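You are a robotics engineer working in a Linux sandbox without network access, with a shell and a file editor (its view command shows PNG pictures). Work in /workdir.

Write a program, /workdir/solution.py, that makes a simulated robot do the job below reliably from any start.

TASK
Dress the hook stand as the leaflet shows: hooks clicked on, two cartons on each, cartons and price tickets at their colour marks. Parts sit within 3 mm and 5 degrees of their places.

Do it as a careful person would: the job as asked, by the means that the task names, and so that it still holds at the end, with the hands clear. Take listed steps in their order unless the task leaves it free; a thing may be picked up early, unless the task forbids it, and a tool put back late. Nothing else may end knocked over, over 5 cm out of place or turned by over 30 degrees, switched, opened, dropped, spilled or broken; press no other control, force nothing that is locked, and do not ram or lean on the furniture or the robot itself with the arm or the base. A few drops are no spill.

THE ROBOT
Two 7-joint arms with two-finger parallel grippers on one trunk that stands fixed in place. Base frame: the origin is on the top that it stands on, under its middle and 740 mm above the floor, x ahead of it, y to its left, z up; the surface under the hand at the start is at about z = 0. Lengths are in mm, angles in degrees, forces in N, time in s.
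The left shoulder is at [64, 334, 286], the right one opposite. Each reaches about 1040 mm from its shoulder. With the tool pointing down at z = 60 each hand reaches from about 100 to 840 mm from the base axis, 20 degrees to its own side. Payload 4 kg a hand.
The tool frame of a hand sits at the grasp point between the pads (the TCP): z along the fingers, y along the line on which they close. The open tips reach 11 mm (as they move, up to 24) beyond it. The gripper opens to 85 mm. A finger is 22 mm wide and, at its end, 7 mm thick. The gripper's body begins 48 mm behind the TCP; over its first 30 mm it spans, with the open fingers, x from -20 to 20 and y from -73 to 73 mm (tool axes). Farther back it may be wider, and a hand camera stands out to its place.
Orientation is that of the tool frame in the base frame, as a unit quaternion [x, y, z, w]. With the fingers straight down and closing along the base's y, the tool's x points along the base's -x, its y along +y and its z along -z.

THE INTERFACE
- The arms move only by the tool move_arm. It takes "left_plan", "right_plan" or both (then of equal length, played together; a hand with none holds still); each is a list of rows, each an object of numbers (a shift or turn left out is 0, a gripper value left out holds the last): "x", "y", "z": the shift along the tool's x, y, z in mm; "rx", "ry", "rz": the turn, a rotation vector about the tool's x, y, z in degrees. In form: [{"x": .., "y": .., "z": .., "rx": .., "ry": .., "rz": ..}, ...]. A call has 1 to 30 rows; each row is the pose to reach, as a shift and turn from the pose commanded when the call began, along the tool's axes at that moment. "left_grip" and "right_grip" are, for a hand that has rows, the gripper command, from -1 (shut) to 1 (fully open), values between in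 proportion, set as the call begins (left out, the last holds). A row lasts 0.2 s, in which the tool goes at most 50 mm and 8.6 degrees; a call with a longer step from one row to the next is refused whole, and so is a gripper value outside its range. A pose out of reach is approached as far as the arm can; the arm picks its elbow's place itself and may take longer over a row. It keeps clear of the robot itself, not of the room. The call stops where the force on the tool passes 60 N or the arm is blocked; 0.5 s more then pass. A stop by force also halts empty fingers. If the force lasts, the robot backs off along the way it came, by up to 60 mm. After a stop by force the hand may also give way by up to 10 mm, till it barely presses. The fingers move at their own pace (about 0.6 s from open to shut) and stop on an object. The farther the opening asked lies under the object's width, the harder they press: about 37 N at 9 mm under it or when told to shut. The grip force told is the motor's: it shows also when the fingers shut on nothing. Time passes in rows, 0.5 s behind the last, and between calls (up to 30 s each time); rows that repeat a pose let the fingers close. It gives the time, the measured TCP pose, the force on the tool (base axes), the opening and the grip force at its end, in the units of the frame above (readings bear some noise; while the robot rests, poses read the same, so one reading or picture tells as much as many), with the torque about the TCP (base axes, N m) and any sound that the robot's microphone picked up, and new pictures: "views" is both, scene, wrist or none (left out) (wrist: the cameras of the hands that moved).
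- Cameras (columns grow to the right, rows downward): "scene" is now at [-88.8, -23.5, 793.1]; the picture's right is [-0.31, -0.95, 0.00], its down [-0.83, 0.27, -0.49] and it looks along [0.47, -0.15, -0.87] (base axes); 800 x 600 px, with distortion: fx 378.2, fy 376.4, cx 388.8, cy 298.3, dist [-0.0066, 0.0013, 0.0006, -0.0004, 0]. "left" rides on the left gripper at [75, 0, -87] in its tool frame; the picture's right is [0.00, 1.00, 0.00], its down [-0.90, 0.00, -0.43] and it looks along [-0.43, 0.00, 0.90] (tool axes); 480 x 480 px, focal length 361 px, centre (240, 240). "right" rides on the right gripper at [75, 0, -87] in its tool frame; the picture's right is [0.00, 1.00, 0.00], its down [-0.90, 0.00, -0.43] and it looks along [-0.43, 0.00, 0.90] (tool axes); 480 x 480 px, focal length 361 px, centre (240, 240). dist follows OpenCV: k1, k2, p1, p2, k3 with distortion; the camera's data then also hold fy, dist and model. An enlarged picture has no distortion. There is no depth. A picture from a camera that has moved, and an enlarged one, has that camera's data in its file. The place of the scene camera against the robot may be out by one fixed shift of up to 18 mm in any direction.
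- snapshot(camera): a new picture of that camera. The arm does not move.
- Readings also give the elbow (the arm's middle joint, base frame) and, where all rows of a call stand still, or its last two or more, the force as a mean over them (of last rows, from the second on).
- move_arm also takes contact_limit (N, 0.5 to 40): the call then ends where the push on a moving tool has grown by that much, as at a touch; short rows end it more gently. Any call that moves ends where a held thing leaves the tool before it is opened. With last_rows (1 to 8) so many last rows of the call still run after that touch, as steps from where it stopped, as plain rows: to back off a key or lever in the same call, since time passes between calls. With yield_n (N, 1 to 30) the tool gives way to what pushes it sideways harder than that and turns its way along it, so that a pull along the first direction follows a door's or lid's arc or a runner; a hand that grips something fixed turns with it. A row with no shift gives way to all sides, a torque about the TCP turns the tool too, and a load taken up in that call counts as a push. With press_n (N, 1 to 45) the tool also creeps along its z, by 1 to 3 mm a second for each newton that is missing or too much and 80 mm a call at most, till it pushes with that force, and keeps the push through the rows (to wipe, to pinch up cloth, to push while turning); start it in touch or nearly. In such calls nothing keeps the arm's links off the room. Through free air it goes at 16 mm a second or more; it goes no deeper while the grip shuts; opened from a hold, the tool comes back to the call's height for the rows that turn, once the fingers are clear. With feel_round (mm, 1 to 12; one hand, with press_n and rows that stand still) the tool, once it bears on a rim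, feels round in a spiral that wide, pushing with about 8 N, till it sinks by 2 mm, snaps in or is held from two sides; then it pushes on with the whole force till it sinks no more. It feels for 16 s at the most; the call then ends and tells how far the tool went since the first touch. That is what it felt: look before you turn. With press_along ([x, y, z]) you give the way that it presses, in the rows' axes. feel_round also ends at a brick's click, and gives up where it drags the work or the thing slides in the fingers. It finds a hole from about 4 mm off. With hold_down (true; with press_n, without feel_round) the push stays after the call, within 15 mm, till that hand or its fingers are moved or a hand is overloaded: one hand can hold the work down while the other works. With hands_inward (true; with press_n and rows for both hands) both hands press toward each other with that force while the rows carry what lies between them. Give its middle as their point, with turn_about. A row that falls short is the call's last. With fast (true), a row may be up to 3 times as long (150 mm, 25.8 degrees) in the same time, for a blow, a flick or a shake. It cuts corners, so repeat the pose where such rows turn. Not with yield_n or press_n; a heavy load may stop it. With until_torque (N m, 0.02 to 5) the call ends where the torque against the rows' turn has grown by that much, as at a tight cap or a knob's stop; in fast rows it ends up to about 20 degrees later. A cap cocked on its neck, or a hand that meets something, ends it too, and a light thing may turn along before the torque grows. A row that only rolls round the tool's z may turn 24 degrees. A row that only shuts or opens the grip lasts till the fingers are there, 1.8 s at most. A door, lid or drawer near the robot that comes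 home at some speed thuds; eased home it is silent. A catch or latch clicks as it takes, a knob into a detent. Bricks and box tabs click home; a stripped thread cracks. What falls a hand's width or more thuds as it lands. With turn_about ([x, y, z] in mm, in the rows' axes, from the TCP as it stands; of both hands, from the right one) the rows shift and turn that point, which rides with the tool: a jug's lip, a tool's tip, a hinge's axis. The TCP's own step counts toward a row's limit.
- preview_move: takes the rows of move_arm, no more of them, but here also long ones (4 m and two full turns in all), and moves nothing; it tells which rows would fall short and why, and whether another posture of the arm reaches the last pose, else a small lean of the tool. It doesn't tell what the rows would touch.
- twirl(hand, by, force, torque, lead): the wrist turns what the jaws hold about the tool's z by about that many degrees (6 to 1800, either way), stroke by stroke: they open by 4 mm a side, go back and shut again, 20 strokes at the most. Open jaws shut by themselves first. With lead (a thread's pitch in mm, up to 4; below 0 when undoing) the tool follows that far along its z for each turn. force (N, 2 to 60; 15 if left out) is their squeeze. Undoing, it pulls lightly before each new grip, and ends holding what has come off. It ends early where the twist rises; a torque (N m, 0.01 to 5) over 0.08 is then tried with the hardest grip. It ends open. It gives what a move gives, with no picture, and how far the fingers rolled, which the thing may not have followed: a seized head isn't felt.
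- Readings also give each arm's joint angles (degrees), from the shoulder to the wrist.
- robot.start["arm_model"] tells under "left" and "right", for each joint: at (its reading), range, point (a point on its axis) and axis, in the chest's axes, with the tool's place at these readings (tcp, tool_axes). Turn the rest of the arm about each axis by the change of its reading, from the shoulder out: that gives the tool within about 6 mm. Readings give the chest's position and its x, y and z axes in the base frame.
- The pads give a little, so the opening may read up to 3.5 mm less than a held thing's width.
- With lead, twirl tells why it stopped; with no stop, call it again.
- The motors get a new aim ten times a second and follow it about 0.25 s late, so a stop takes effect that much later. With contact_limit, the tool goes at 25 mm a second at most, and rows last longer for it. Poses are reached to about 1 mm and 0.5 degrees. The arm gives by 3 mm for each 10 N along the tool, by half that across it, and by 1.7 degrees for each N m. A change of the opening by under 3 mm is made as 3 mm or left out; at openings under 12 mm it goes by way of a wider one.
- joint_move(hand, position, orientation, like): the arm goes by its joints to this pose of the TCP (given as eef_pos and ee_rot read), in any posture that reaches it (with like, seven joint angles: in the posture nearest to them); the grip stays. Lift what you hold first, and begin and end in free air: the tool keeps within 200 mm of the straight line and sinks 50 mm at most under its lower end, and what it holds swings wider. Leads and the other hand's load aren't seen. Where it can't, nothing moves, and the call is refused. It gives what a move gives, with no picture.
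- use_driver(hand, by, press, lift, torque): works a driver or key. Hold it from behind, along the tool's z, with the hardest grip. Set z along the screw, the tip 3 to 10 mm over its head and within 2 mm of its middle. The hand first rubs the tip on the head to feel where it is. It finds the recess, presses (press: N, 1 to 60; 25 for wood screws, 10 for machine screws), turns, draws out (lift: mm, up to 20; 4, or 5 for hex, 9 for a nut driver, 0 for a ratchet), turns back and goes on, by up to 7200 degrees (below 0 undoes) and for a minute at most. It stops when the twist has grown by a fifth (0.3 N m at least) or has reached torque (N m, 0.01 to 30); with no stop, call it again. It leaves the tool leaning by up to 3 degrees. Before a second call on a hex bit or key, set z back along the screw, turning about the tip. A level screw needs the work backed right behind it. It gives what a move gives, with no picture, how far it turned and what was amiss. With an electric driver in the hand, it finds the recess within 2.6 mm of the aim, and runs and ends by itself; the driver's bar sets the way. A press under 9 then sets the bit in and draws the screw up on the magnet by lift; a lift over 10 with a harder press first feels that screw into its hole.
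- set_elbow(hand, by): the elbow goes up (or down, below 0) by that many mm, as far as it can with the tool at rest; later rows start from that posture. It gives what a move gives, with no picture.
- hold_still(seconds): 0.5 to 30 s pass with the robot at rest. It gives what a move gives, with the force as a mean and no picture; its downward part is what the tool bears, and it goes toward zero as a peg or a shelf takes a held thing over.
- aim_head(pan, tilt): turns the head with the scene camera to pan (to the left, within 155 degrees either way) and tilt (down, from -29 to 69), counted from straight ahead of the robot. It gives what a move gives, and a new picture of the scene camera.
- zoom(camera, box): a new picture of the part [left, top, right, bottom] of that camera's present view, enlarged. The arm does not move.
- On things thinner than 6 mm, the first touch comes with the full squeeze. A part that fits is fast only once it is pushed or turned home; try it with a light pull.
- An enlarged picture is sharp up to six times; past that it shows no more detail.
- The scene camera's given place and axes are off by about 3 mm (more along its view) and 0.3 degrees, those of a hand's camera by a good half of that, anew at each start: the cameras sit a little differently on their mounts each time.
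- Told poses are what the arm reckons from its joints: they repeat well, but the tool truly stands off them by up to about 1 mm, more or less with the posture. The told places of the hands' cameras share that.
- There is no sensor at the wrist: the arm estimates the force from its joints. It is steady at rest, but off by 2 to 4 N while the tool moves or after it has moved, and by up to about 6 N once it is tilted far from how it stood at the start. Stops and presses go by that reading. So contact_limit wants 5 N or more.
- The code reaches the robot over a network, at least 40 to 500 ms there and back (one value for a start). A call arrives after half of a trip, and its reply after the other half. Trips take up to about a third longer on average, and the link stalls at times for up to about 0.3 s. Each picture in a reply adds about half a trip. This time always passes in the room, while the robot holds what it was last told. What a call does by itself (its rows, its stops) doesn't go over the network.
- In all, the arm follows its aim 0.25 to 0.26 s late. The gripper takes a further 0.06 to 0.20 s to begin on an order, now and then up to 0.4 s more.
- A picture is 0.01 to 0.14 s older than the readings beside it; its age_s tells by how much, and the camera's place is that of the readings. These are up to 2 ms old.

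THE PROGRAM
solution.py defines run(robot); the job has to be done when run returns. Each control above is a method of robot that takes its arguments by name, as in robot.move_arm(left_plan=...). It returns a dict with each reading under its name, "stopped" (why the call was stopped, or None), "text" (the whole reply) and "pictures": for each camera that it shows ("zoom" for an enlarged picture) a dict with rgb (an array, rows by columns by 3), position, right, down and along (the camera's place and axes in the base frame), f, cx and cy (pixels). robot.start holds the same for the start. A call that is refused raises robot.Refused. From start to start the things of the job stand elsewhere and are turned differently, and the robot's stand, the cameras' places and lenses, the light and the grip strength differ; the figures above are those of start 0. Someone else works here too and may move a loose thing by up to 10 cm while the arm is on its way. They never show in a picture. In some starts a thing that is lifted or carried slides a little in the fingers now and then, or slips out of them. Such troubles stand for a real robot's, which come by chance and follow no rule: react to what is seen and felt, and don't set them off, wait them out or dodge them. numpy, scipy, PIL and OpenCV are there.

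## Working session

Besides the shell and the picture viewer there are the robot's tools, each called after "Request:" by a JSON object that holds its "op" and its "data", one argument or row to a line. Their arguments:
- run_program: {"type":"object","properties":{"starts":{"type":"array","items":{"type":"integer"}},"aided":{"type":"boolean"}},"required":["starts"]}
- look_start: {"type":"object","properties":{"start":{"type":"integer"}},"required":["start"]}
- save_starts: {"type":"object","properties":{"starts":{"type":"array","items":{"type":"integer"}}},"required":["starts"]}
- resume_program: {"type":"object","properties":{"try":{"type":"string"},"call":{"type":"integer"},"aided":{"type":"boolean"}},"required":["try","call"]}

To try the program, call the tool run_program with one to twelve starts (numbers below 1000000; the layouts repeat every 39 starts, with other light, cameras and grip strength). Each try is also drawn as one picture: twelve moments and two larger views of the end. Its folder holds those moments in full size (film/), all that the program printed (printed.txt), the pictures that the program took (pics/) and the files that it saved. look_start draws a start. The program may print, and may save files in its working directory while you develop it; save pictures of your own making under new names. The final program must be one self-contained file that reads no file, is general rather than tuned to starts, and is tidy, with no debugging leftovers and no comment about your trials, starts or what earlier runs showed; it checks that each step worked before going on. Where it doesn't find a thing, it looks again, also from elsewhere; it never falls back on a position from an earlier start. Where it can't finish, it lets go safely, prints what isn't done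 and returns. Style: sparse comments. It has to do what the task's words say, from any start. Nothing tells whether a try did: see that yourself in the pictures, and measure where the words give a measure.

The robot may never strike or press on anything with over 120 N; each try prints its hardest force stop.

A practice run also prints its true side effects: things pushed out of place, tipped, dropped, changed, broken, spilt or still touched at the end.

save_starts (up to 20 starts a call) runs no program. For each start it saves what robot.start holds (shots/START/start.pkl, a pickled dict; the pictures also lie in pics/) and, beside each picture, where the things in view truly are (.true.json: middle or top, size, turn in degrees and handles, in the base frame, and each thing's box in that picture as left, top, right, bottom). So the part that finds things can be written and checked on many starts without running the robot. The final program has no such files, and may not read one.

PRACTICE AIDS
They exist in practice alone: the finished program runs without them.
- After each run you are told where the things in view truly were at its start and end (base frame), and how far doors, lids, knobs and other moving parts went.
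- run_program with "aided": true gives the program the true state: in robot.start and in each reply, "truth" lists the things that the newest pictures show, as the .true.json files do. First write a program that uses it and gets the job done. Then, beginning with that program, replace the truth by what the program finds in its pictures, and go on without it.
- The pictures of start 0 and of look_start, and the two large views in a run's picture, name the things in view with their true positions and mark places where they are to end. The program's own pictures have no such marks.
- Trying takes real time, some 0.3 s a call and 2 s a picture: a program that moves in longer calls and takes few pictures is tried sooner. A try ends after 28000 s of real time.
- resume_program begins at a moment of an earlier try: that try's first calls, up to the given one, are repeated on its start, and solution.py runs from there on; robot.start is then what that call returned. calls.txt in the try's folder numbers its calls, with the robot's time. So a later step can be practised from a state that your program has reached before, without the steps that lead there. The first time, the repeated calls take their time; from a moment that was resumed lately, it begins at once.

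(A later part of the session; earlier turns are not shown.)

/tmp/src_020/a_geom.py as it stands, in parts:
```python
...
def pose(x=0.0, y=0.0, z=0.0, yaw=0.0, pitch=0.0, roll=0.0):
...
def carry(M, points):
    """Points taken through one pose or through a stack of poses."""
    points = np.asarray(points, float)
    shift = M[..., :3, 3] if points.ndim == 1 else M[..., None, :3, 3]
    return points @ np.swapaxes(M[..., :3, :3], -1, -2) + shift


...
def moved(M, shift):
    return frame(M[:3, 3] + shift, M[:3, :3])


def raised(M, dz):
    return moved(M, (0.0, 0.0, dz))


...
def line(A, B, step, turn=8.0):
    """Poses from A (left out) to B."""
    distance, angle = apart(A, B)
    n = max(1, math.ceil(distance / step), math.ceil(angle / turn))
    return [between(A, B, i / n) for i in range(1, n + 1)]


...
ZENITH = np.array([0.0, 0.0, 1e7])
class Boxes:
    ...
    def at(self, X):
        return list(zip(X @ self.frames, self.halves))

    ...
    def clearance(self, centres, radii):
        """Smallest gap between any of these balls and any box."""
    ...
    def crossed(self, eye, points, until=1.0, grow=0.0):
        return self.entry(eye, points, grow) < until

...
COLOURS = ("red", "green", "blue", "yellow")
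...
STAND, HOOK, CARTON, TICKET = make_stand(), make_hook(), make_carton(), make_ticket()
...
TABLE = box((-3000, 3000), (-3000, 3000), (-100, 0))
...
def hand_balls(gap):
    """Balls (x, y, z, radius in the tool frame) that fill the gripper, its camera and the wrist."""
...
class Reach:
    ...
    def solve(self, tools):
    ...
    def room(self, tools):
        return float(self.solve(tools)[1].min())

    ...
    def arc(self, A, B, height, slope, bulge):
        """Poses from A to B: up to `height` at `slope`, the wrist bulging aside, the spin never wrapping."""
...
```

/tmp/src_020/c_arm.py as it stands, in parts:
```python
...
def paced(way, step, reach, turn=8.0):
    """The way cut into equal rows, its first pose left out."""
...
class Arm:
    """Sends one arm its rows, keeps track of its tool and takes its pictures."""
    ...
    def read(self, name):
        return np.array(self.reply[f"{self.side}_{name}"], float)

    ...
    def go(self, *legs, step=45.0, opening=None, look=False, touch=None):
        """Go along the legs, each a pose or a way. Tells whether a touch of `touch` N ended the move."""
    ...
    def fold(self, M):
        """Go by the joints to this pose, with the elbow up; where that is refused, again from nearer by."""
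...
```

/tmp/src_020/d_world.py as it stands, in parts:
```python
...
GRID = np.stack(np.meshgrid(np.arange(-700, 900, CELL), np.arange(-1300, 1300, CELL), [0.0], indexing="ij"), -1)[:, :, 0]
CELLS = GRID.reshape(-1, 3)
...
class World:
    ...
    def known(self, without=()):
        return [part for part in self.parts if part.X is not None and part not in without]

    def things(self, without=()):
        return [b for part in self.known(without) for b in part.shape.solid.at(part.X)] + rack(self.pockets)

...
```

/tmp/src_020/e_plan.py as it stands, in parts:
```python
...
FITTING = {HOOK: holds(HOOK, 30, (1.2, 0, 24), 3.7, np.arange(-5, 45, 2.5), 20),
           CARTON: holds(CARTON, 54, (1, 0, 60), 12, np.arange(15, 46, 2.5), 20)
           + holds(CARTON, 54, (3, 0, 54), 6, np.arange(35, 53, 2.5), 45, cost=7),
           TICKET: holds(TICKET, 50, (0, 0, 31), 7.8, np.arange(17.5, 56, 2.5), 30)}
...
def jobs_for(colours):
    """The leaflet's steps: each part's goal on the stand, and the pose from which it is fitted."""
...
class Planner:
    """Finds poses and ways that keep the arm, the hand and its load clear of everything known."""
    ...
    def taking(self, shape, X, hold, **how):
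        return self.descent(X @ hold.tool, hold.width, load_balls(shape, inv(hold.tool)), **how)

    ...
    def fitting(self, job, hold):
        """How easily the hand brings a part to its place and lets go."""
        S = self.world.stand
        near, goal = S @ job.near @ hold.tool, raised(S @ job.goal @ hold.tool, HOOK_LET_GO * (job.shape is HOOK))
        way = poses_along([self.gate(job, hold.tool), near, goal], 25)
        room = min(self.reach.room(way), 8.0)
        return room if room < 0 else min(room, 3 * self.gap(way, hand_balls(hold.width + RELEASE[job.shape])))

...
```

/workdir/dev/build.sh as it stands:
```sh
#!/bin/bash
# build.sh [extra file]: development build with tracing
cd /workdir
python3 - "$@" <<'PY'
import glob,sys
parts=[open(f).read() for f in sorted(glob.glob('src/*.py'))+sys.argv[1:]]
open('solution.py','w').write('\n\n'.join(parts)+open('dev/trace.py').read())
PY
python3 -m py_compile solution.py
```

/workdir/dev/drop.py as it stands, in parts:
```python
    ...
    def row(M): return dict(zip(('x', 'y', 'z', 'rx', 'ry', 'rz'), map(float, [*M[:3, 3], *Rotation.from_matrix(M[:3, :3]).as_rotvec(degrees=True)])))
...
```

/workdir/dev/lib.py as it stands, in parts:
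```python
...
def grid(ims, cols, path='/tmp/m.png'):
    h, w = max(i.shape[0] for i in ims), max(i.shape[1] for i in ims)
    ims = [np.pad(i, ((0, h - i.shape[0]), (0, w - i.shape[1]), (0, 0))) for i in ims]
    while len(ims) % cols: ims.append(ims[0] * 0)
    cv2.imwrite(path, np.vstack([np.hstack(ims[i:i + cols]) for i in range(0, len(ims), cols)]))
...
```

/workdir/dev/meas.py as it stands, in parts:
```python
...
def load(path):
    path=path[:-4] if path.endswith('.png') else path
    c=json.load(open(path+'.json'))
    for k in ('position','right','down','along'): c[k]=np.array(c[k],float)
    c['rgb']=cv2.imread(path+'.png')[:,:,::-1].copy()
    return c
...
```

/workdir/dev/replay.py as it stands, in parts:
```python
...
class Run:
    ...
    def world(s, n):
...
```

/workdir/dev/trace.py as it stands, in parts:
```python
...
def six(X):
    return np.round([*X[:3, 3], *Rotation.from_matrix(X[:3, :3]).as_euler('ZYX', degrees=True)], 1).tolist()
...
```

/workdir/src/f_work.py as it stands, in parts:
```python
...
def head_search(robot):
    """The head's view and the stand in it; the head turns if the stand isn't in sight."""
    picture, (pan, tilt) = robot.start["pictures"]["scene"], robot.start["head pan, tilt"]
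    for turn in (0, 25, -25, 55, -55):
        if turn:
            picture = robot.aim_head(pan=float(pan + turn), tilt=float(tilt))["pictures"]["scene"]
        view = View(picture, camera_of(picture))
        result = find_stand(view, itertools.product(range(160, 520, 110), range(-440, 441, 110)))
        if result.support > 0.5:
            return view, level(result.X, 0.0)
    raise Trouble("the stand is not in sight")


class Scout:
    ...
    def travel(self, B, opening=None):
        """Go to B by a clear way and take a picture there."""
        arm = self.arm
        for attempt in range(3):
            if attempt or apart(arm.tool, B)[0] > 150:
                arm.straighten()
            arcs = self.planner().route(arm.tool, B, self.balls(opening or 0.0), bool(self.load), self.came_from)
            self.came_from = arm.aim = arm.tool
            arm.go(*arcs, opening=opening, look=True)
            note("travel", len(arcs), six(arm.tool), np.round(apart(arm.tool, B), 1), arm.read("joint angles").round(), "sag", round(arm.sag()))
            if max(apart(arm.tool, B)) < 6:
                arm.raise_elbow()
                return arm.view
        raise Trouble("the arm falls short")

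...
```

View /workdir/runs/020_start4/film.png

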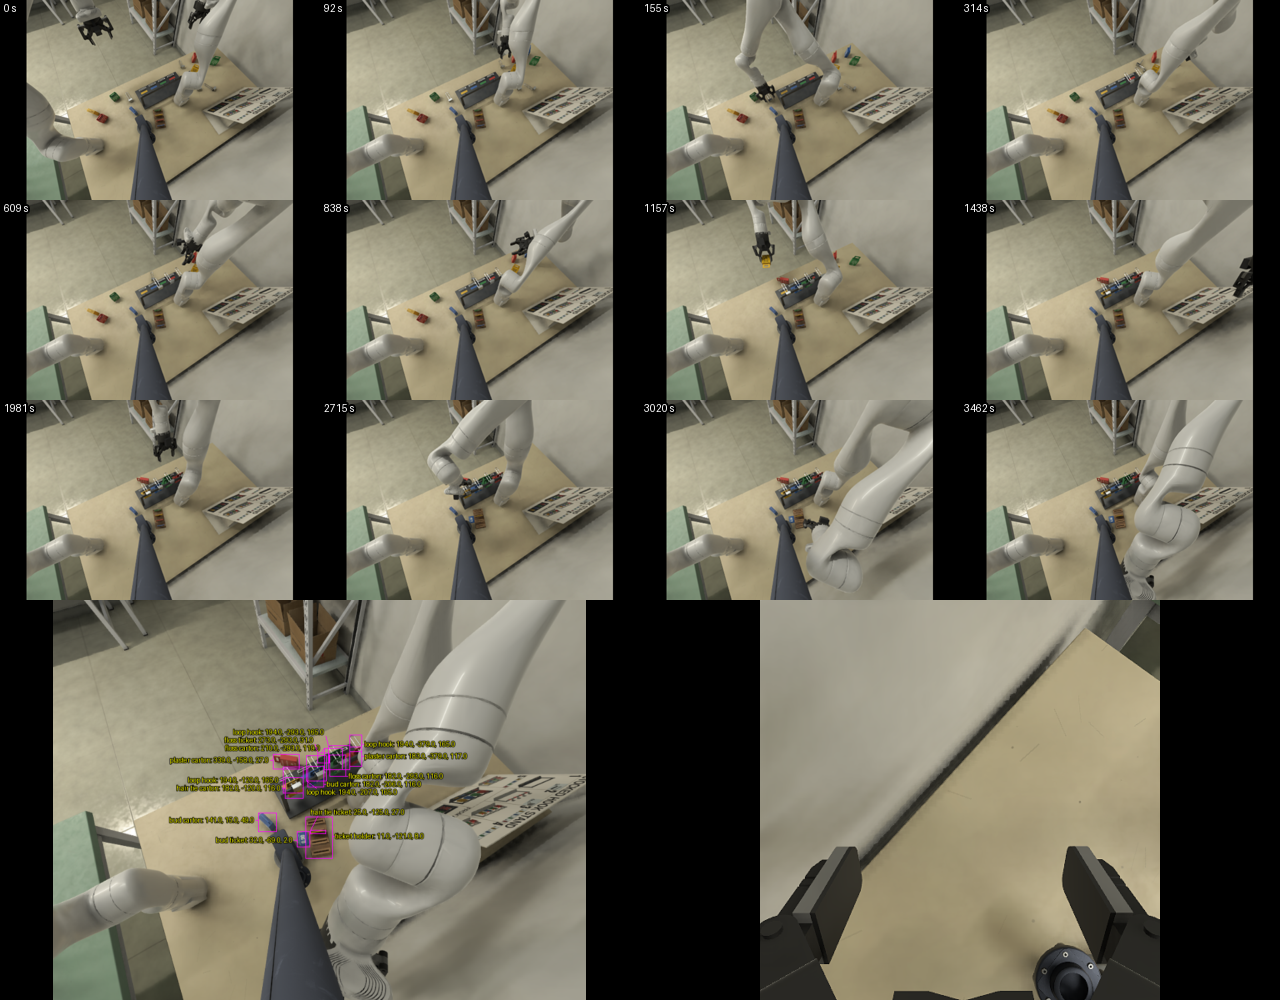

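```bash
cd /workdir && awk -F'[][ ]+' '$2>=436 && $2<=500' runs/020_start4/trace.txt | cut -c1-150 | head -110
```

```text
[436 1385.2]   part [210.8, -573.9, -1.7, 121.9, 0.0, -0.0] [  0.99 135.     1.  ] 2.2
[438 1390.0]   gap 53.2 11.2 [0.5 0.3]
[440 1392.7]   load False [0.1, 0.8, 1.3, 0.1, 0.7, 0.1] [  1. 120.   1.] 1
[441 1396.5] travel 1 [257.5, -120.3, 267.6, 0.0, 19.2, 179.9] [1.3 0.1] [ 22.  12. -16. 104.  -8.  80. -35.] sag 26
[441 1396.5]   load True [0.1, 0.2, 0.1, 0.0, -0.1, 0.1] [  0.89 120.     1.  ] 1
[441 1396.5] stand [154.6, -249.4, 0.0, 0.1, -0.0, 0.0] [  0.88 464.     0.99] 0 41.0
[442 1398.6] stand [154.6, -249.4, -0.1, 0.2, -0.0, 0.0] [  0.84 290.     0.95] 0 28.0
[442 1398.6]   line up [0.1, -0.4, 0.3, -0.0, -0.2, 0.1] 0.8
[443 1402.7] stand [154.2, -248.9, -0.2, 0.2, -0.0, 0.0] [  0.87 114.     0.92] 0 13.0
[443 1402.7]   line up [0.3, -0.6, 0.7, -0.0, 0.4, -0.0] 1.3
[446 1407.4] stand [154.4, -249.4, -0.2, 0.2, -0.0, 0.0] [  0.78 234.     0.93] 0 14.0
[446 1407.4]   examine back yellow carton [-0.0, 0.9, -0.2, 0.2, -0.9, 0.1] [  0.94 123.     0.65] 1
[446 1407.4]   off [-0.7  0.8 -0.2] 0.9
[447 1410.6] travel 1 [378.0, -424.1, 279.4, -24.6, 24.5, 180.0] [0.5 0. ] [-13.  23.   9.  88.  -5.  94.  -2.] sag 12
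[447 1410.6] stand [154.1, -249.5, -0.2, 0.2, -0.0, 0.0] [  0.93 887.     0.95] 0 56.0
[448 1412.6] travel 1 [338.5, -247.8, 319.1, 0.1, 9.5, -180.0] [1.2 0. ] [  9.   5.  -6. 100.  -2.  84. -14.] sag 9
[448 1412.6] stand [154.2, -249.1, -0.1, 0.2, 0.0, 0.0] [  0.92 835.     0.95] 0 56.0
[449 1414.8] travel 1 [376.0, -73.2, 278.7, 25.2, 24.6, 179.9] [1.  0.1] [ 27.  34. -15.  71.   2. 100. -17.] sag 40
[449 1414.8] stand [154.6, -249.3, -0.4, 0.2, 0.0, 0.0] [  0.86 897.     0.98] 0 56.0
[449 1414.8]   examine back green carton [-0.5, -0.5, -0.0, -0.2, -0.8, 0.2] [  0.86 404.     0.81] 1
[449 1414.8]   off [-1.2 -0.6 -0.1] 0.9
[449 1414.8]   examine back blue carton [-0.6, 0.8, 0.2, 0.6, -0.7, -0.1] [  0.82 388.     0.87] 1
[449 1414.8]   off [-1.2  0.8  0.2] 0.9
[449 1414.8]   examine back red carton [0.3, -0.4, -0.0, -0.0, -1.0, 0.1] [  0.85 279.     0.89] 1
[449 1414.8]   off [-0.5 -0.5 -0. ] 1.0
[449 1414.8]   examine back yellow carton [-0.3, 0.8, 0.3, 0.8, -0.4, 0.1] [  0.83 266.     0.91] 1
[449 1414.8]   off [-0.6  0.8  0.3] 0.9
[449 1414.8] ===== front red carton
[450 1422.0] travel 1 [-200.7, -94.2, 372.3, -160.9, 4.5, -179.7] [1.6 0.3] [ 88.  18. -71.  86.  20.  92.  40.] sag 107
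[451 1423.2] sweep [-40. -40.  20.] 13
[453 1430.8] travel 1 [230.7, -246.8, 371.0, 26.1, 4.2, -179.8] [1.7 0.3] [ 35. -14.   7. 107.   1.  92.  -2.] sag 22
[453 1430.8] sweep [  80. -320.   20.] 13
[454 1437.7] travel 1 [-207.0, -564.0, 401.0, 164.9, -35.5, -179.7] [3.3 0.2] [ -40.   -8.   61.  103.   43.   85. -100.] sag 54
[454 1437.7] sweep [-300. -540.   20.] 13
[455 1442.1] travel 1 [-105.5, -788.7, 396.9, -109.6, -35.3, 179.7] [1.7 0.4] [ -8. -26.  73. 102.  47.  58. -40.] sag 186
[456 1444.0] sweep [-140. -880.   20.] 13
[457 1451.7] travel 1 [152.6, -107.2, 246.9, 71.1, 24.5, 179.7] [1.4 0.2] [ 43.  17. -32. 107.   7.  84.  -8.] sag 58
[457 1451.7] sweep [  80. -320.   20.] 13
[458 1456.5] travel 1 [75.8, 22.5, 398.4, -166.3, -35.7, 179.7] [1.3 0.3] [ 26.  29. -62.  78.  -9.  98. 105.] sag 133
[459 1458.6] sweep [-20.   0.  20.] 13
[459 1458.6] TROUBLE the part can't be found
[460 1460.5] ===== front red carton
[461 1464.3] travel 1 [498.7, 256.2, 329.2, 102.9, -35.4, 179.9] [0.9 0. ] [ 39.  49.  -6.  37. -26.  76.  63.] sag 17
[461 1464.3] sweep [480. 340.  20.] 13
[463 1475.0] travel 2 [-82.3, 141.8, 341.6, 170.6, -55.5, 179.6] [0.8 0.2] [ 58.  26. -25.  95. -49.  69. 111.] sag 60
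[463 1475.0] sweep [-300.  180.   20.] 13
[465 1487.0] travel 1 [273.9, -537.9, 332.0, -150.7, -35.4, -179.9] [3. 0.] [  30.   21.   66.   99.   13.   88. -116.] sag 111
[466 1489.0] sweep [ 200. -580.   20.] 13
[467 1495.8] travel 1 [168.0, -56.0, 292.1, 71.3, 24.7, 179.7] [2.1 0.3] [ 54.  20. -21.  92.   5.  94.  -5.] sag 43
[467 1495.8] sweep [  80. -320.   20.] 13
[468 1499.2] travel 1 [265.8, 247.2, 248.6, 1.9, 24.7, 179.9] [1.1 0.2] [ 59.  59.  -5.  27. -18. 107. -63.] sag 13
[468 1499.2] sweep [ 40. 240.  20.] 13
[470 1511.1] travel 2 [-225.0, -179.9, 327.6, -151.9, -35.5, 179.7] [1.4 0.2] [ 77.  -3. -39. 116. -39.  73. 107.] sag 11
[470 1511.1] sweep [-300. -220.   20.] 13
[472 1524.5] travel 2 [61.8, -50.0, 398.5, 148.8, -35.4, 179.8] [1.5 0.2] [ 38.  -9. -10. 108. -36.  89. 105.] sag 9
[472 1524.5] sweep [-20.   0.  20.] 13
[472 1524.5] TROUBLE the part can't be found
[473 1526.7] ===== front green carton
[473 1526.7] plan fit green [197.4, -774.5, -1.4, 135.8, -0.2, 0.2] 24.0 [0.0, 20.0, 180.0] (76, 2) None
[474 1533.4] travel 1 [199.9, -777.5, 130.8, -44.2, 20.4, 179.9] [1.2 0.2] [-42.  52.  51.  78. -25.  82.  48.] sag 144
[475 1535.7]   part [199.1, -773.1, -1.0, 136.2, 0.1, 0.0] [  0.99 134.     0.79] 2.3
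[477 1540.3]   gap 53.2 12.1 [0.4 0.1]
[479 1543.8]   load False [0.2, 0.4, 0.7, -0.0, 0.6, -0.2] [  0.93 121.     0.78] 1
[480 1547.7] travel 1 [258.2, -290.9, 266.3, 0.0, 19.4, -179.9] [1.8 0.2] [-10.   4. -18. 114.  -2.  81.  -8.] sag 15
[480 1547.7]   load True [0.0, 0.0, 0.0, 0.0, -0.0, 0.0] [  0.95 111.     0.8 ] 1
[480 1547.7] stand [154.4, -249.4, -0.1, 0.2, -0.0, 0.0] [  0.89 651.     0.99] 0 56.0
[481 1550.0] stand [153.9, -249.4, 0.0, 0.2, 0.0, 0.0] [  0.87 379.     0.99] 0 42.0
[481 1550.0]   line up [0.6, -0.8, 0.0, 0.4, -0.3, 0.0] 1.2
[482 1552.9] stand [154.2, -249.1, 0.1, 0.2, -0.0, 0.0] [  0.92 158.     1.  ] 0 42.0
[482 1552.9]   line up [-0.1, 0.6, 0.1, -0.1, 0.3, -0.2] 1.0
[485 1557.9] stand [153.9, -249.4, -0.2, 0.2, 0.0, -0.0] [  0.91 349.     0.98] 0 46.0
[485 1557.9]   examine front green carton [0.2, 0.2, -0.2, -0.2, -0.9, 0.2] [ 0.99 87.    0.77] 1
[485 1557.9]   off [-0.5  0.  -0.2] 0.9
[485 1557.9] ===== front blue carton
[486 1561.5] travel 1 [21.4, -100.4, 224.9, -59.8, 4.6, 179.9] [1.6 0.2] [   6.  -26.  -62.  129.  -29.   64. -113.] sag 197
[487 1563.6] study blue [-19. -27.  20.] 0
[488 1567.6] travel 1 [164.4, 30.8, 372.4, 10.2, 4.4, 179.8] [1.6 0.1] [ 42.  13. -37.  82.   4.  89. -68.] sag 52
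[488 1567.6] sweep [ 0.  0. 20.] 13
[489 1571.2] travel 1 [116.0, -178.4, 225.1, 90.1, 4.2, -179.8] [0.7 0.4] [ 36. -13. -28. 132.  -5.  63.  30.] sag 51
[489 1571.2] study blue [ 115. -262.   20.] 0
[490 1576.1] travel 1 [83.4, 16.0, 327.9, -170.1, -35.4, -179.5] [1.5 0.4] [ 44.  20. -25.  90. -21.  91. 124.] sag 50
[490 1576.1] sweep [ 0.  0. 20.] 13
[491 1579.1] travel 1 [152.5, -106.8, 280.4, 145.7, -55.7, 179.4] [1.4 0.3] [  9.  15.  -7. 124. -38.  85. 149.] sag 16
[491 1579.1] sweep [ 0.  0. 20.] 13
[492 1581.8] travel 1 [70.0, -47.3, 329.2, 145.6, -35.5, 180.0] [1.2 0.2] [ 24.  -6. -22. 119. -38.  78. 112.] sag 16
[492 1581.8] sweep [ 0.  0. 20.] 13
[494 1590.7] travel 1 [457.1, -779.7, 410.7, -91.1, -15.6, -179.8] [3.7 0.4] [-30.  35.  31.  43.  -8.  92. -37.] sag 46
[494 1590.7] sweep [ 460. -740.   20.] 13
[494 1590.7] TROUBLE the part can't be found
[495 1592.5] ===== front blue carton
[497 1603.8] travel 1 [-22.4, -111.4, 227.0, -89.9, 4.4, 179.8] [4.  0.1] [ 73.  -8. -33. 129.  -4.  54. 166.] sag 35
[497 1603.8] study blue [-19. -27.  20.] 0
[498 1609.3] travel 1 [-97.8, -158.3, 247.5, 134.3, 24.4, -180.0] [1.2 0. ] [  6. -39. -91. 108. -22.  92.  47.] sag 243
[499 1612.5] sweep [  60. -320.   20.] 13
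```

```bash
cd /workdir && cat > /tmp/tp.py <<'EOF'
import sys; sys.path.insert(0,'/workdir/dev')
from replay import *
ims=[]
for run in sys.argv[1:]:
    r=Run(run); ns=sorted(r.snap)
    for n in (ns[2],ns[12],ns[-1]):
        W=r.world(n); S=W.stand[:2,3]
        if W.top is None: continue
        print(run,n,(W.top[0]-S).round(),(W.top[1]-S).round())
        im=np.dstack([W.bare*160]*3).astype(np.uint8)
        st=Boxes(W.strangers).crossed(ZENITH,CELLS).reshape(W.bare.shape) if W.strangers else 0*W.bare>0
        im[st]=(0,0,200)
        ob=Boxes(STAND.solid.at(W.stand)+W.things()+W.own_base).crossed(ZENITH,CELLS,1.0,8).reshape(W.bare.shape); im[ob]=(0,200,0)
        im=cv2.resize(im,None,fx=4,fy=4,interpolation=0)
        a=((W.top[0]-GRID[0,0,:2]+10)/20*4).astype(int); b=((W.top[1]-GRID[0,0,:2]+10)/20*4).astype(int)
        cv2.rectangle(im,(int(a[1]),int(a[0])),(int(b[1]),int(b[0])),(255,200,0),1)
        ims.append(im[::-1,::-1].copy())
grid(ims,3)
EOF
python3 /tmp/tp.py 020_start4 020_start3 020_start2 020_start16 2>&1 | grep -v Warn
```

```text
Still running in the background as job /tmp/bash_jobs.1000/2785bb301cd4 (pid 8212).
```

View /tmp/m.png

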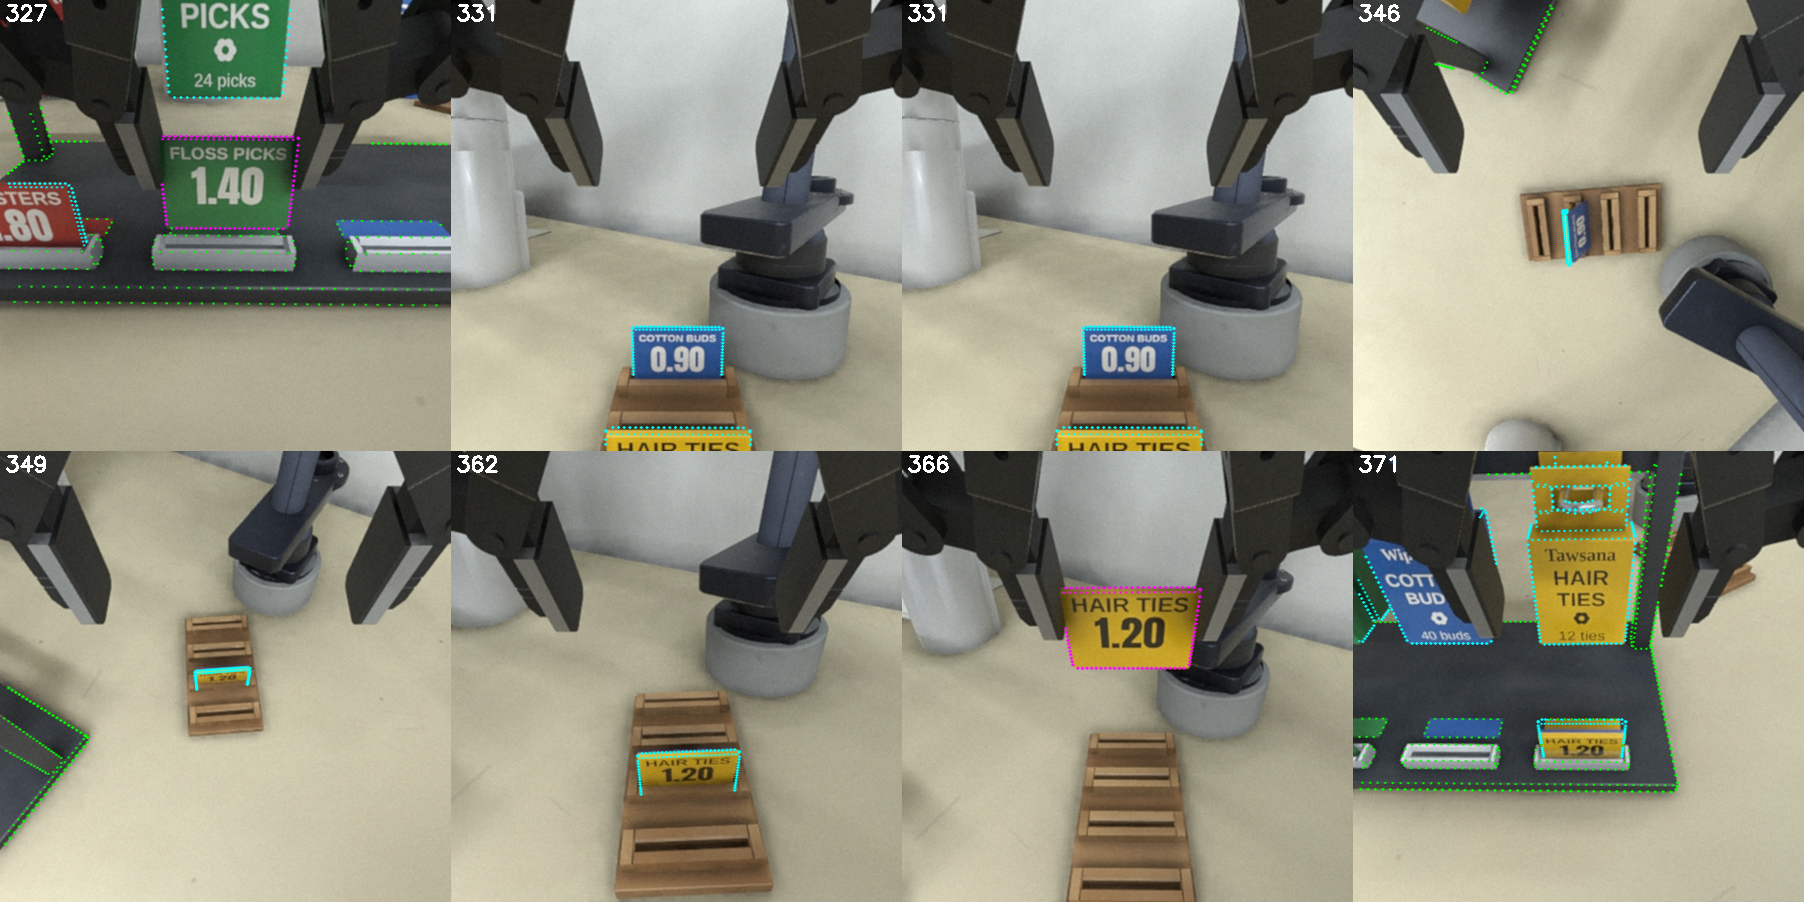

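```bash
cd /workdir && grep -l "preview" runs/*/calls.txt runs/*/printed.txt runs/*/solution.py 2>/dev/null | head; ls runs | tr '\n' ' '; cat /tmp/bash_jobs.1000/2785bb301cd4/stdout
```

```text
002_start1 003_start0 005_start0 006_start0 007_start0 008_start0 009_start0 010_start0 011_start0 011_start12 011_start13 011_start19 011_start20 011_start4 012_start0 013_start0 013_start1 013_start2 013_start3 014_start0 014_start1 015_start0 015_start1 015_start2 015_start3 015_start4 015_start5 016_start2 016_start4 016_start5 016_start6 016_start7 016_start8 017_start10 017_start11 017_start12 017_start13 017_start14 017_start15 017_start6 017_start9 018_start0 018_start1 018_start7 018_start8 019_start0 019_start11 019_start13 019_start7 020_start16 020_start2 020_start3 020_start4 
```

```bash
cd /workdir && cat > /tmp/probe.py <<'EOF'
def run(robot):
    import time
    arm = Arm(robot, "right"); R = arm.reach
    arm.fold(R.home)
    def pv(poses, tag):
        t = time.time()
        r = robot.preview_move(right_plan=[arm.row(M) for M in poses])
        print(tag, round(time.time() - t, 2), {k: v for k, v in r.items() if k not in ("pictures", "text")} if tag == "ok" else "", repr(r["text"])[:700])
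    pv(paced([arm.tool, raised(arm.tool, 100)], 45, R), "ok")
    pv([moved(arm.tool, (900, 0, 0))], "far")
    sx, sy, _ = R.shoulder
    for d in (60, 75, 90, 110, 130):
        for z in (30, 140):
            for lean in (45,):
                B = pose(sx + d, sy, z, 0, lean, 180)
                way = [*line(arm.tool, pose(sx + 250, sy, z, 0, lean, 180), 45), *line(pose(sx + 250, sy, z, 0, lean, 180), B, 20)]
                pv(way, f"near {d} {z} room {R.room(B):.0f}")
    for d in (80, 100, 120, 140, 160):
        B = pose(sx + d, sy - 30, 140, -90, 50, 180)
        A = pose(sx + 300, sy - 30, 140, -90, 50, 180)
        pv([*line(arm.tool, A, 45), *line(A, B, 25)], f"side {d} room {R.room(B):.0f}")
    B = pose(sx - 250, sy - 200, 420, 0, 0, 180)
    pv(paced([arm.tool, *R.arc(arm.tool, pose(sx - 200, sy - 250, 420, -130, 0, 180), 420, 3, -130)], 45, R)[:30], "swing")
    A = pose(sx + 250, sy, 420, 0, 0, 180)
    arm.go(A)
    arm.go(R.arc(A, pose(sx + 150, sy - 200, 420, -53, 0, 180), 420, 3, -30))
    print(arm.read("joint angles"), R.solve(arm.tool)[0], arm.reply["clock"])
    arm.fold(arm.tool)
    print(arm.read("joint angles"), arm.reply["clock"], arm.reply["text"][:300])
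EOF
dev/build.sh /tmp/probe.py
```

```text
(no output)
```

Request:
{"op": "run_program", "data": {
  "starts": [16]
}}

```text
start 16: the program ran to its end; ended at 23 s after 22 calls; force stops 0; side effects: none; picture: runs/021_start16/film.png
truly, at the start (base frame, mm): plaster carton middle [384.0, -493.0, 49.0], turned -166.0 degrees; plaster carton middle [116.0, 232.0, 49.0], turned -80.0 degrees; plaster ticket middle [118.0, 83.0, 27.0], turned 110.0 degrees; floss carton middle [294.0, 225.0, 49.0], turned 55.0 degrees; floss carton middle [342.0, -629.0, 49.0], turned 31.0 degrees; floss ticket middle [186.0, 108.0, 27.0], turned 110.0 degrees; bud carton middle [410.0, -558.0, 49.0], turned -91.0 degrees; bud carton middle [255.0, 120.0, 49.0], turned 87.0 degrees; bud ticket middle [85.0, 71.0, 27.0], turned 110.0 degrees; hair tie carton middle [386.0, 264.0, 49.0], turned -41.0 degrees; hair tie carton middle [245.0, -532.0, 49.0], turned -19.0 degrees; hair tie ticket middle [152.0, 96.0, 27.0], turned 110.0 degrees; loop hook middle [369.0, -435.0, 11.0], turned 90.0 degrees; loop hook middle [258.0, -461.0, 11.0], turned 91.0 degrees; loop hook middle [86.0, -482.0, 11.0], turned 126.0 degrees; loop hook middle [347.0, 99.0, 11.0], turned 125.0 degrees
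truly, at the end (base frame, mm): plaster carton middle [384.0, -493.0, 49.0], turned -166.0 degrees; plaster carton middle [116.0, 232.0, 49.0], turned -80.0 degrees; plaster ticket middle [118.0, 83.0, 27.0], turned 110.0 degrees; floss carton middle [294.0, 225.0, 49.0], turned 55.0 degrees; floss carton middle [342.0, -629.0, 49.0], turned 31.0 degrees; floss ticket middle [186.0, 108.0, 27.0], turned 110.0 degrees; bud carton middle [410.0, -558.0, 49.0], turned -91.0 degrees; bud carton middle [255.0, 120.0, 49.0], turned 87.0 degrees; bud ticket middle [85.0, 71.0, 27.0], turned 110.0 degrees; hair tie carton middle [386.0, 264.0, 49.0], turned -41.0 degrees; hair tie carton middle [245.0, -532.0, 49.0], turned -19.0 degrees; hair tie ticket middle [152.0, 96.0, 27.0], turned 110.0 degrees; loop hook middle [369.0, -435.0, 11.0], turned 90.0 degrees; loop hook middle [258.0, -461.0, 11.0], turned 91.0 degrees; loop hook middle [86.0, -482.0, 11.0], turned 126.0 degrees; loop hook middle [347.0, 99.0, 11.0], turned 125.0 degrees
ok 0.78 {'stopped': None, 'every row is in reach': ''} 'every row is in reach'
far 0.49  'right hand would fall short: row 1 (row 1: joint 6 at its end (1 is at the shoulder); short by 682.0 mm and 0.0 degrees; no clear posture reaches the last pose from here)'
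near 60 30 room 12 0.31  'every row is in reach'
near 60 140 room 16 0.28  'every row is in reach'
near 75 30 room 19 0.31  'every row is in reach'
near 75 140 room 22 0.27  'every row is in reach'
near 90 30 room 26 0.21  'every row is in reach'
near 90 140 room 29 0.22  'every row is in reach'
near 110 30 room 33 0.23  'every row is in reach'
near 110 140 room 38 0.37  'every row is in reach'
near 130 30 room 37 0.39  'every row is in reach'
near 130 140 room 47 0.25  'every row is in reach'
side 80 room 14 1.0  "right hand would fall short: row 21, 22 (row 21: the arm would meet the robot's body; short by 6.0 mm and 0.0 degrees; no clear posture reaches the last pose from here)"
side 100 room 16 0.6  "right hand would fall short: row 21 (row 21: the arm would meet the robot's body; short by 10.0 mm and 0.0 degrees; no clear posture reaches the last pose from here; it does with the tool turned by [0.0, 19.0, 23.0] degrees about the base axes)"
side 120 room 20 0.22  'every row is in reach'
side 140 room 24 0.29  'every row is in reach'
side 160 room 28 0.3  'every row is in reach'
swing 0.32  'every row is in reach'
[-19.7 -10.9  25.8  94.4   4.9  95.4  -7.6] [[-53.09932335  -8.73669625  -0.          93.6086901    0.10297408  95.07689631  -0.1241177 ]] 20.6
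[-49.3  -8.9   3.1  93.7   0.7  95.   -0.7] 23.2 clock: 23.2
left_eef_pos: [456.0, -57.9, 368.9]
left_ee_rot: [-0.001, 1.0, 0.0, 0.0]
left_force: [0.0, -0.9, 0.1]
left_torque: [0.12, -0.03, -0.02]
left_finger_gap: 85.2
left_finger_force: 0.1
left_joint angles: [47.1, 35.4, 7.1, 45.6, -4.1, 99.2, 137.9]
left_elbow: [230.0, 155.0, 627.8]
right_eef_p
calls 22 clock 23.2 cpu 0
```

```bash
cd /workdir && cat /tmp/bash_jobs.1000/2785bb301cd4/stdout; cat > /tmp/t13.py <<'EOF'
import sys; sys.path.insert(0,'/workdir/dev')
from replay import *
r=Run('020_start3'); W=r.world(66); W.colours=COLOURS
for p in W.known(): print(len(p.shape.points),p.paint,six(p.X))
part=[p for p in W.known() if p.shape is HOOK and p.on_stand is None][0]
P=Planner(W.reach,W,(part,))
job=jobs_for(COLOURS)[3]
for h in FITTING[HOOK]:
    T=part.X@h.tool; b=hand_balls(40)
    gs={k:round(Boxes(v).clearance(carry(T,b[:,:3]),b[:,3]),1) for k,v in dict(stand=STAND.solid.at(W.stand),things=W.things([part]),base=W.own_base,strangers=W.strangers or [TABLE],room=W.room).items()}
    if h.cost<4.5 and six(h.tool)[3]==0: print(six(h.tool)[3:],round(W.reach.room(T),1),gs,round(P.taking(HOOK,part.X,h).ease,1),round(P.fitting(job,h),1))
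EOF
python3 /tmp/t13.py 2>&1 | grep -v Warn
```

```text
284 metal [90.8, -485.4, 0.2, -6.5, 4.8, 0.2]
284 metal [304.9, -427.2, 151.1, 0.1, 0.0, 0.0]
284 metal [304.7, -255.9, 151.8, -0.2, -0.2, -0.2]
284 metal [304.7, -341.2, 151.1, 0.1, 0.0, 0.0]
372 red [234.9, 53.8, -0.9, 23.9, 0.0, -0.1]
372 green [479.9, 63.9, -0.8, 169.3, 0.0, 0.2]
372 blue [416.4, -729.5, -0.2, 101.3, 0.2, 0.1]
372 yellow [456.4, 181.5, -0.1, 70.5, -0.2, 0.4]
372 red [428.0, -607.7, -1.4, 111.0, -0.1, -0.1]
372 green [292.0, -655.5, -1.1, 106.9, 0.0, 0.1]
372 blue [298.0, 74.6, -1.0, 20.8, -0.1, -0.1]
372 yellow [349.8, -577.1, -1.2, 1.0, -0.0, 0.2]
176 red [151.7, -138.8, 7.1, 165.5, 0.0, -0.0]
176 green [222.8, -154.8, 7.8, 167.0, -0.1, 0.0]
176 blue [117.2, -130.8, 7.8, 168.1, -0.0, 0.4]
176 yellow [187.5, -146.1, 7.7, 167.1, -0.1, -0.5]
[0.0, 0.0, 180.0] -33.2 {'stand': 60.0, 'things': 60.0, 'base': 40.2, 'strangers': -16.5, 'room': 60.0} -inf 8.0
[0.0, 2.5, 180.0] -30.2 {'stand': 60.0, 'things': 60.0, 'base': 40.6, 'strangers': -14.7, 'room': 60.0} -inf 8.0
[0.0, 5.0, 180.0] -27.0 {'stand': 60.0, 'things': 60.0, 'base': 41.1, 'strangers': -13.7, 'room': 60.0} -inf 8.0
[0.0, 7.5, 180.0] -23.6 {'stand': 60.0, 'things': 60.0, 'base': 41.8, 'strangers': -16.6, 'room': 60.0} -inf 8.0
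[0.0, 10.0, 180.0] -19.9 {'stand': 60.0, 'things': 60.0, 'base': 42.8, 'strangers': -16.7, 'room': 60.0} -inf 8.0
[0.0, 12.5, 180.0] -16.1 {'stand': 60.0, 'things': 60.0, 'base': 44.1, 'strangers': -16.3, 'room': 60.0} -inf 8.0
[0.0, 15.0, 180.0] -12.2 {'stand': 60.0, 'things': 60.0, 'base': 45.6, 'strangers': -17.0, 'room': 60.0} -inf 8.0
[0.0, 17.5, 180.0] -8.1 {'stand': 60.0, 'things': 60.0, 'base': 47.4, 'strangers': -16.5, 'room': 60.0} -inf 8.0
[0.0, 20.0, 180.0] -4.0 {'stand': 60.0, 'things': 60.0, 'base': 49.3, 'strangers': -16.6, 'room': 60.0} -inf 8.0
[0.0, 22.5, 180.0] 0.2 {'stand': 55.9, 'things': 60.0, 'base': 51.4, 'strangers': -16.5, 'room': 60.0} -inf 8.0
[0.0, 25.0, 180.0] 4.5 {'stand': 50.6, 'things': 56.7, 'base': 53.6, 'strangers': -16.8, 'room': 60.0} -inf 8.0
[0.0, 27.5, 180.0] 8.9 {'stand': 45.6, 'things': 53.2, 'base': 55.4, 'strangers': -17.4, 'room': 60.0} -inf 8.0
[0.0, 30.0, 180.0] 13.3 {'stand': 40.8, 'things': 50.7, 'base': 57.0, 'strangers': -16.2, 'room': 60.0} -inf 8.0
[0.0, 32.5, 180.0] 17.7 {'stand': 31.2, 'things': 49.3, 'base': 58.4, 'strangers': -17.0, 'room': 60.0} -inf 8.0
[0.0, 35.0, 180.0] 22.2 {'stand': 21.5, 'things': 45.2, 'base': 59.5, 'strangers': -17.0, 'room': 60.0} -inf 7.4
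[0.0, 37.5, 180.0] 26.7 {'stand': 12.0, 'things': 39.2, 'base': 60.0, 'strangers': -16.5, 'room': 60.0} -inf 6.6
[0.0, 40.0, 180.0] 31.2 {'stand': 3.2, 'things': 33.9, 'base': 60.0, 'strangers': -17.5, 'room': 60.0} -inf 5.8
```

```bash
cat /tmp/bash_jobs.1000/2785bb301cd4/stdout
```

```text
020_start4 6 [-484. -700.] [256. 700.]
020_start4 18 [-484. -700.] [276. 700.]
020_start4 946 [-504. -721.] [416. 819.]
020_start3 4 [-514. -691.] [246. 689.]
020_start3 21 [-514. -691.] [266. 689.]
020_start3 733 [-524. -684.] [256. 696.]
020_start2 4 [-494. -679.] [246. 701.]
020_start2 26 [-494. -699.] [266. 701.]
020_start2 651 [-431. -649.] [349. 751.]
020_start16 4 [-479. -666.] [241. 694.]
020_start16 19 [-495. -689.] [245. 691.]
020_start16 35 [-495. -689.] [245. 691.]
```

View /tmp/m.png

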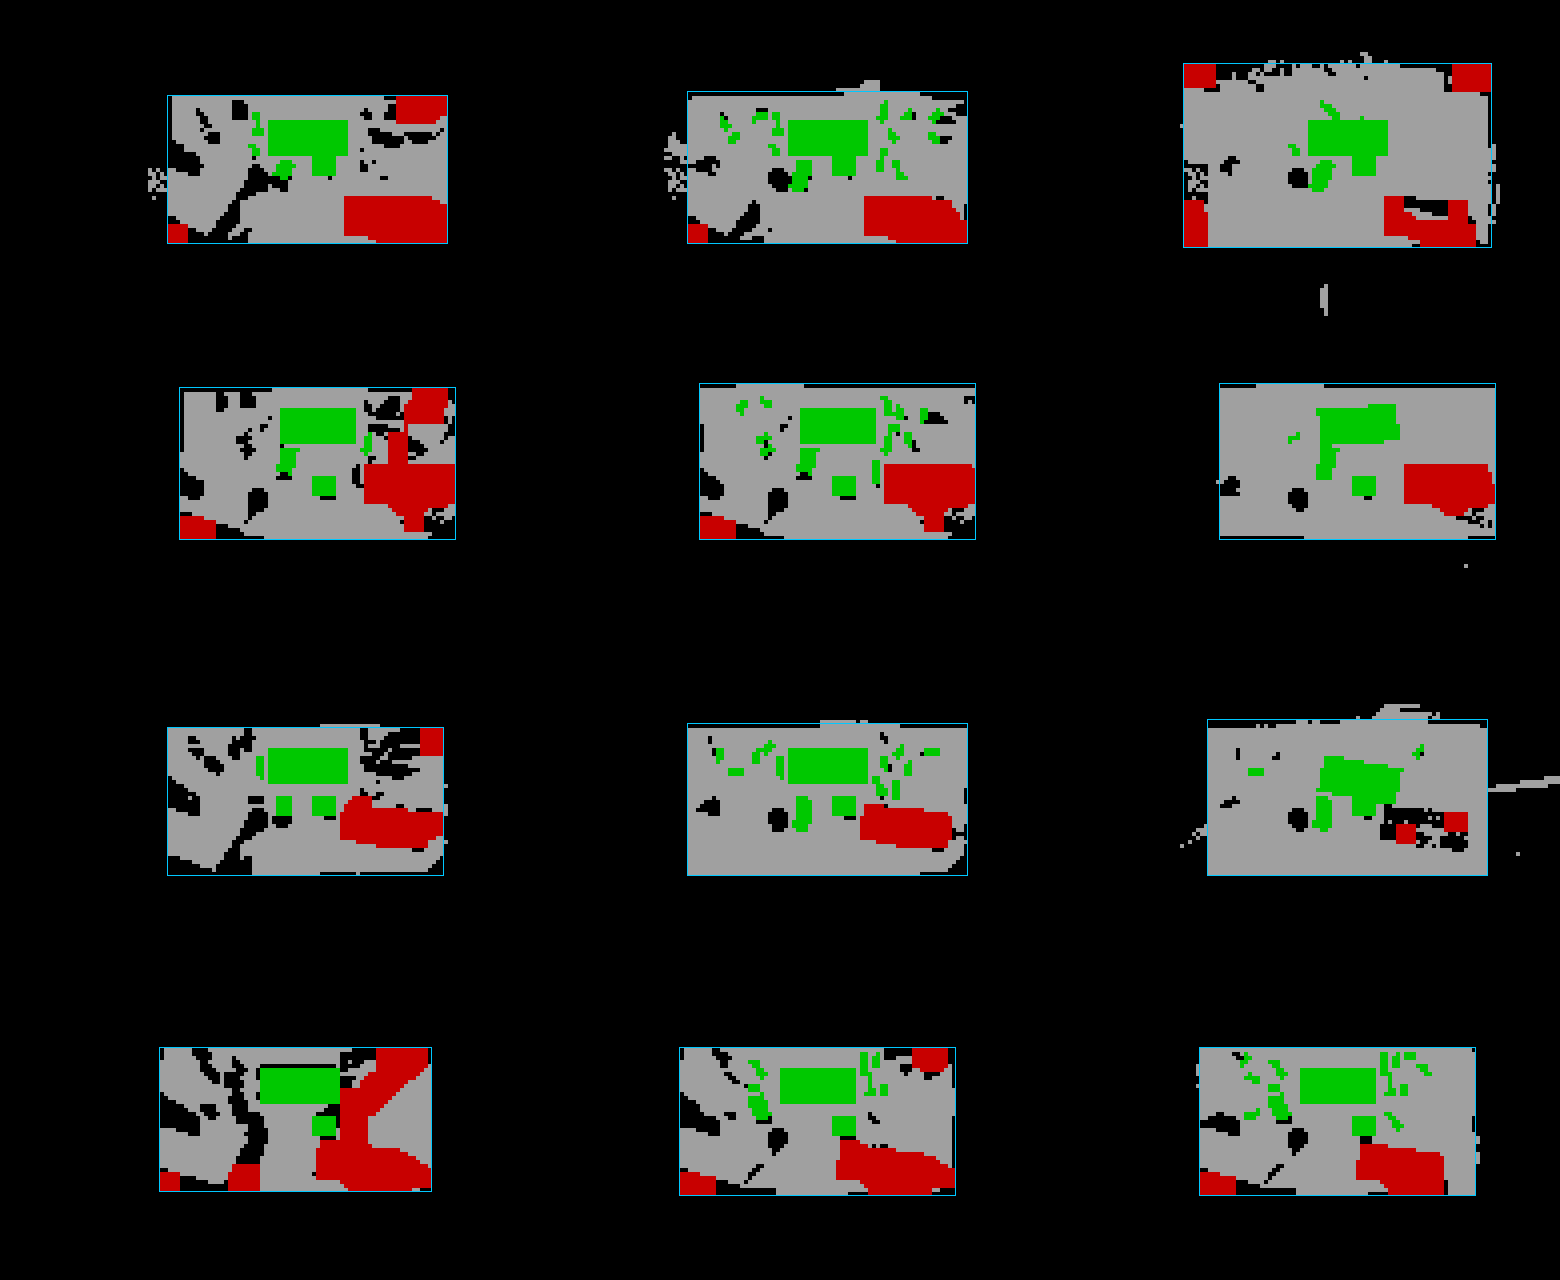

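```bash
cd /workdir && python3 dev/replay.py 020_start3 71 76 82 91 97 99 2>&1 | grep -v Warn; python3 - <<'EOF'
import json,glob
for n in (3,):
    seen={}
    for f in glob.glob(f'/workdir/shots/{n}/pics/*.true.json'):
        for t in json.load(open(f))['things']: seen[t['name']]=t
    print([k for k in seen]); 
    for k,t in seen.items():
        if 'carton' not in k and 'ticket' not in k and 'loop' not in k: print(t)
EOF
```

```text
['plaster carton', 'plaster ticket', 'floss carton', 'floss ticket', 'bud carton', 'bud ticket', 'hair tie carton', 'hair tie ticket', 'loop hook', 'hook stand']
{'name': 'hook stand', 'centre': [355.0, -300.0, 90.0], 'size': [380.0, 170.0, 180.0], 'yaw': 90.0, 'tilt': 0, 'foot_top_z': [0.0, 180.0], 'box': [0, 0, 184, 123]}
```

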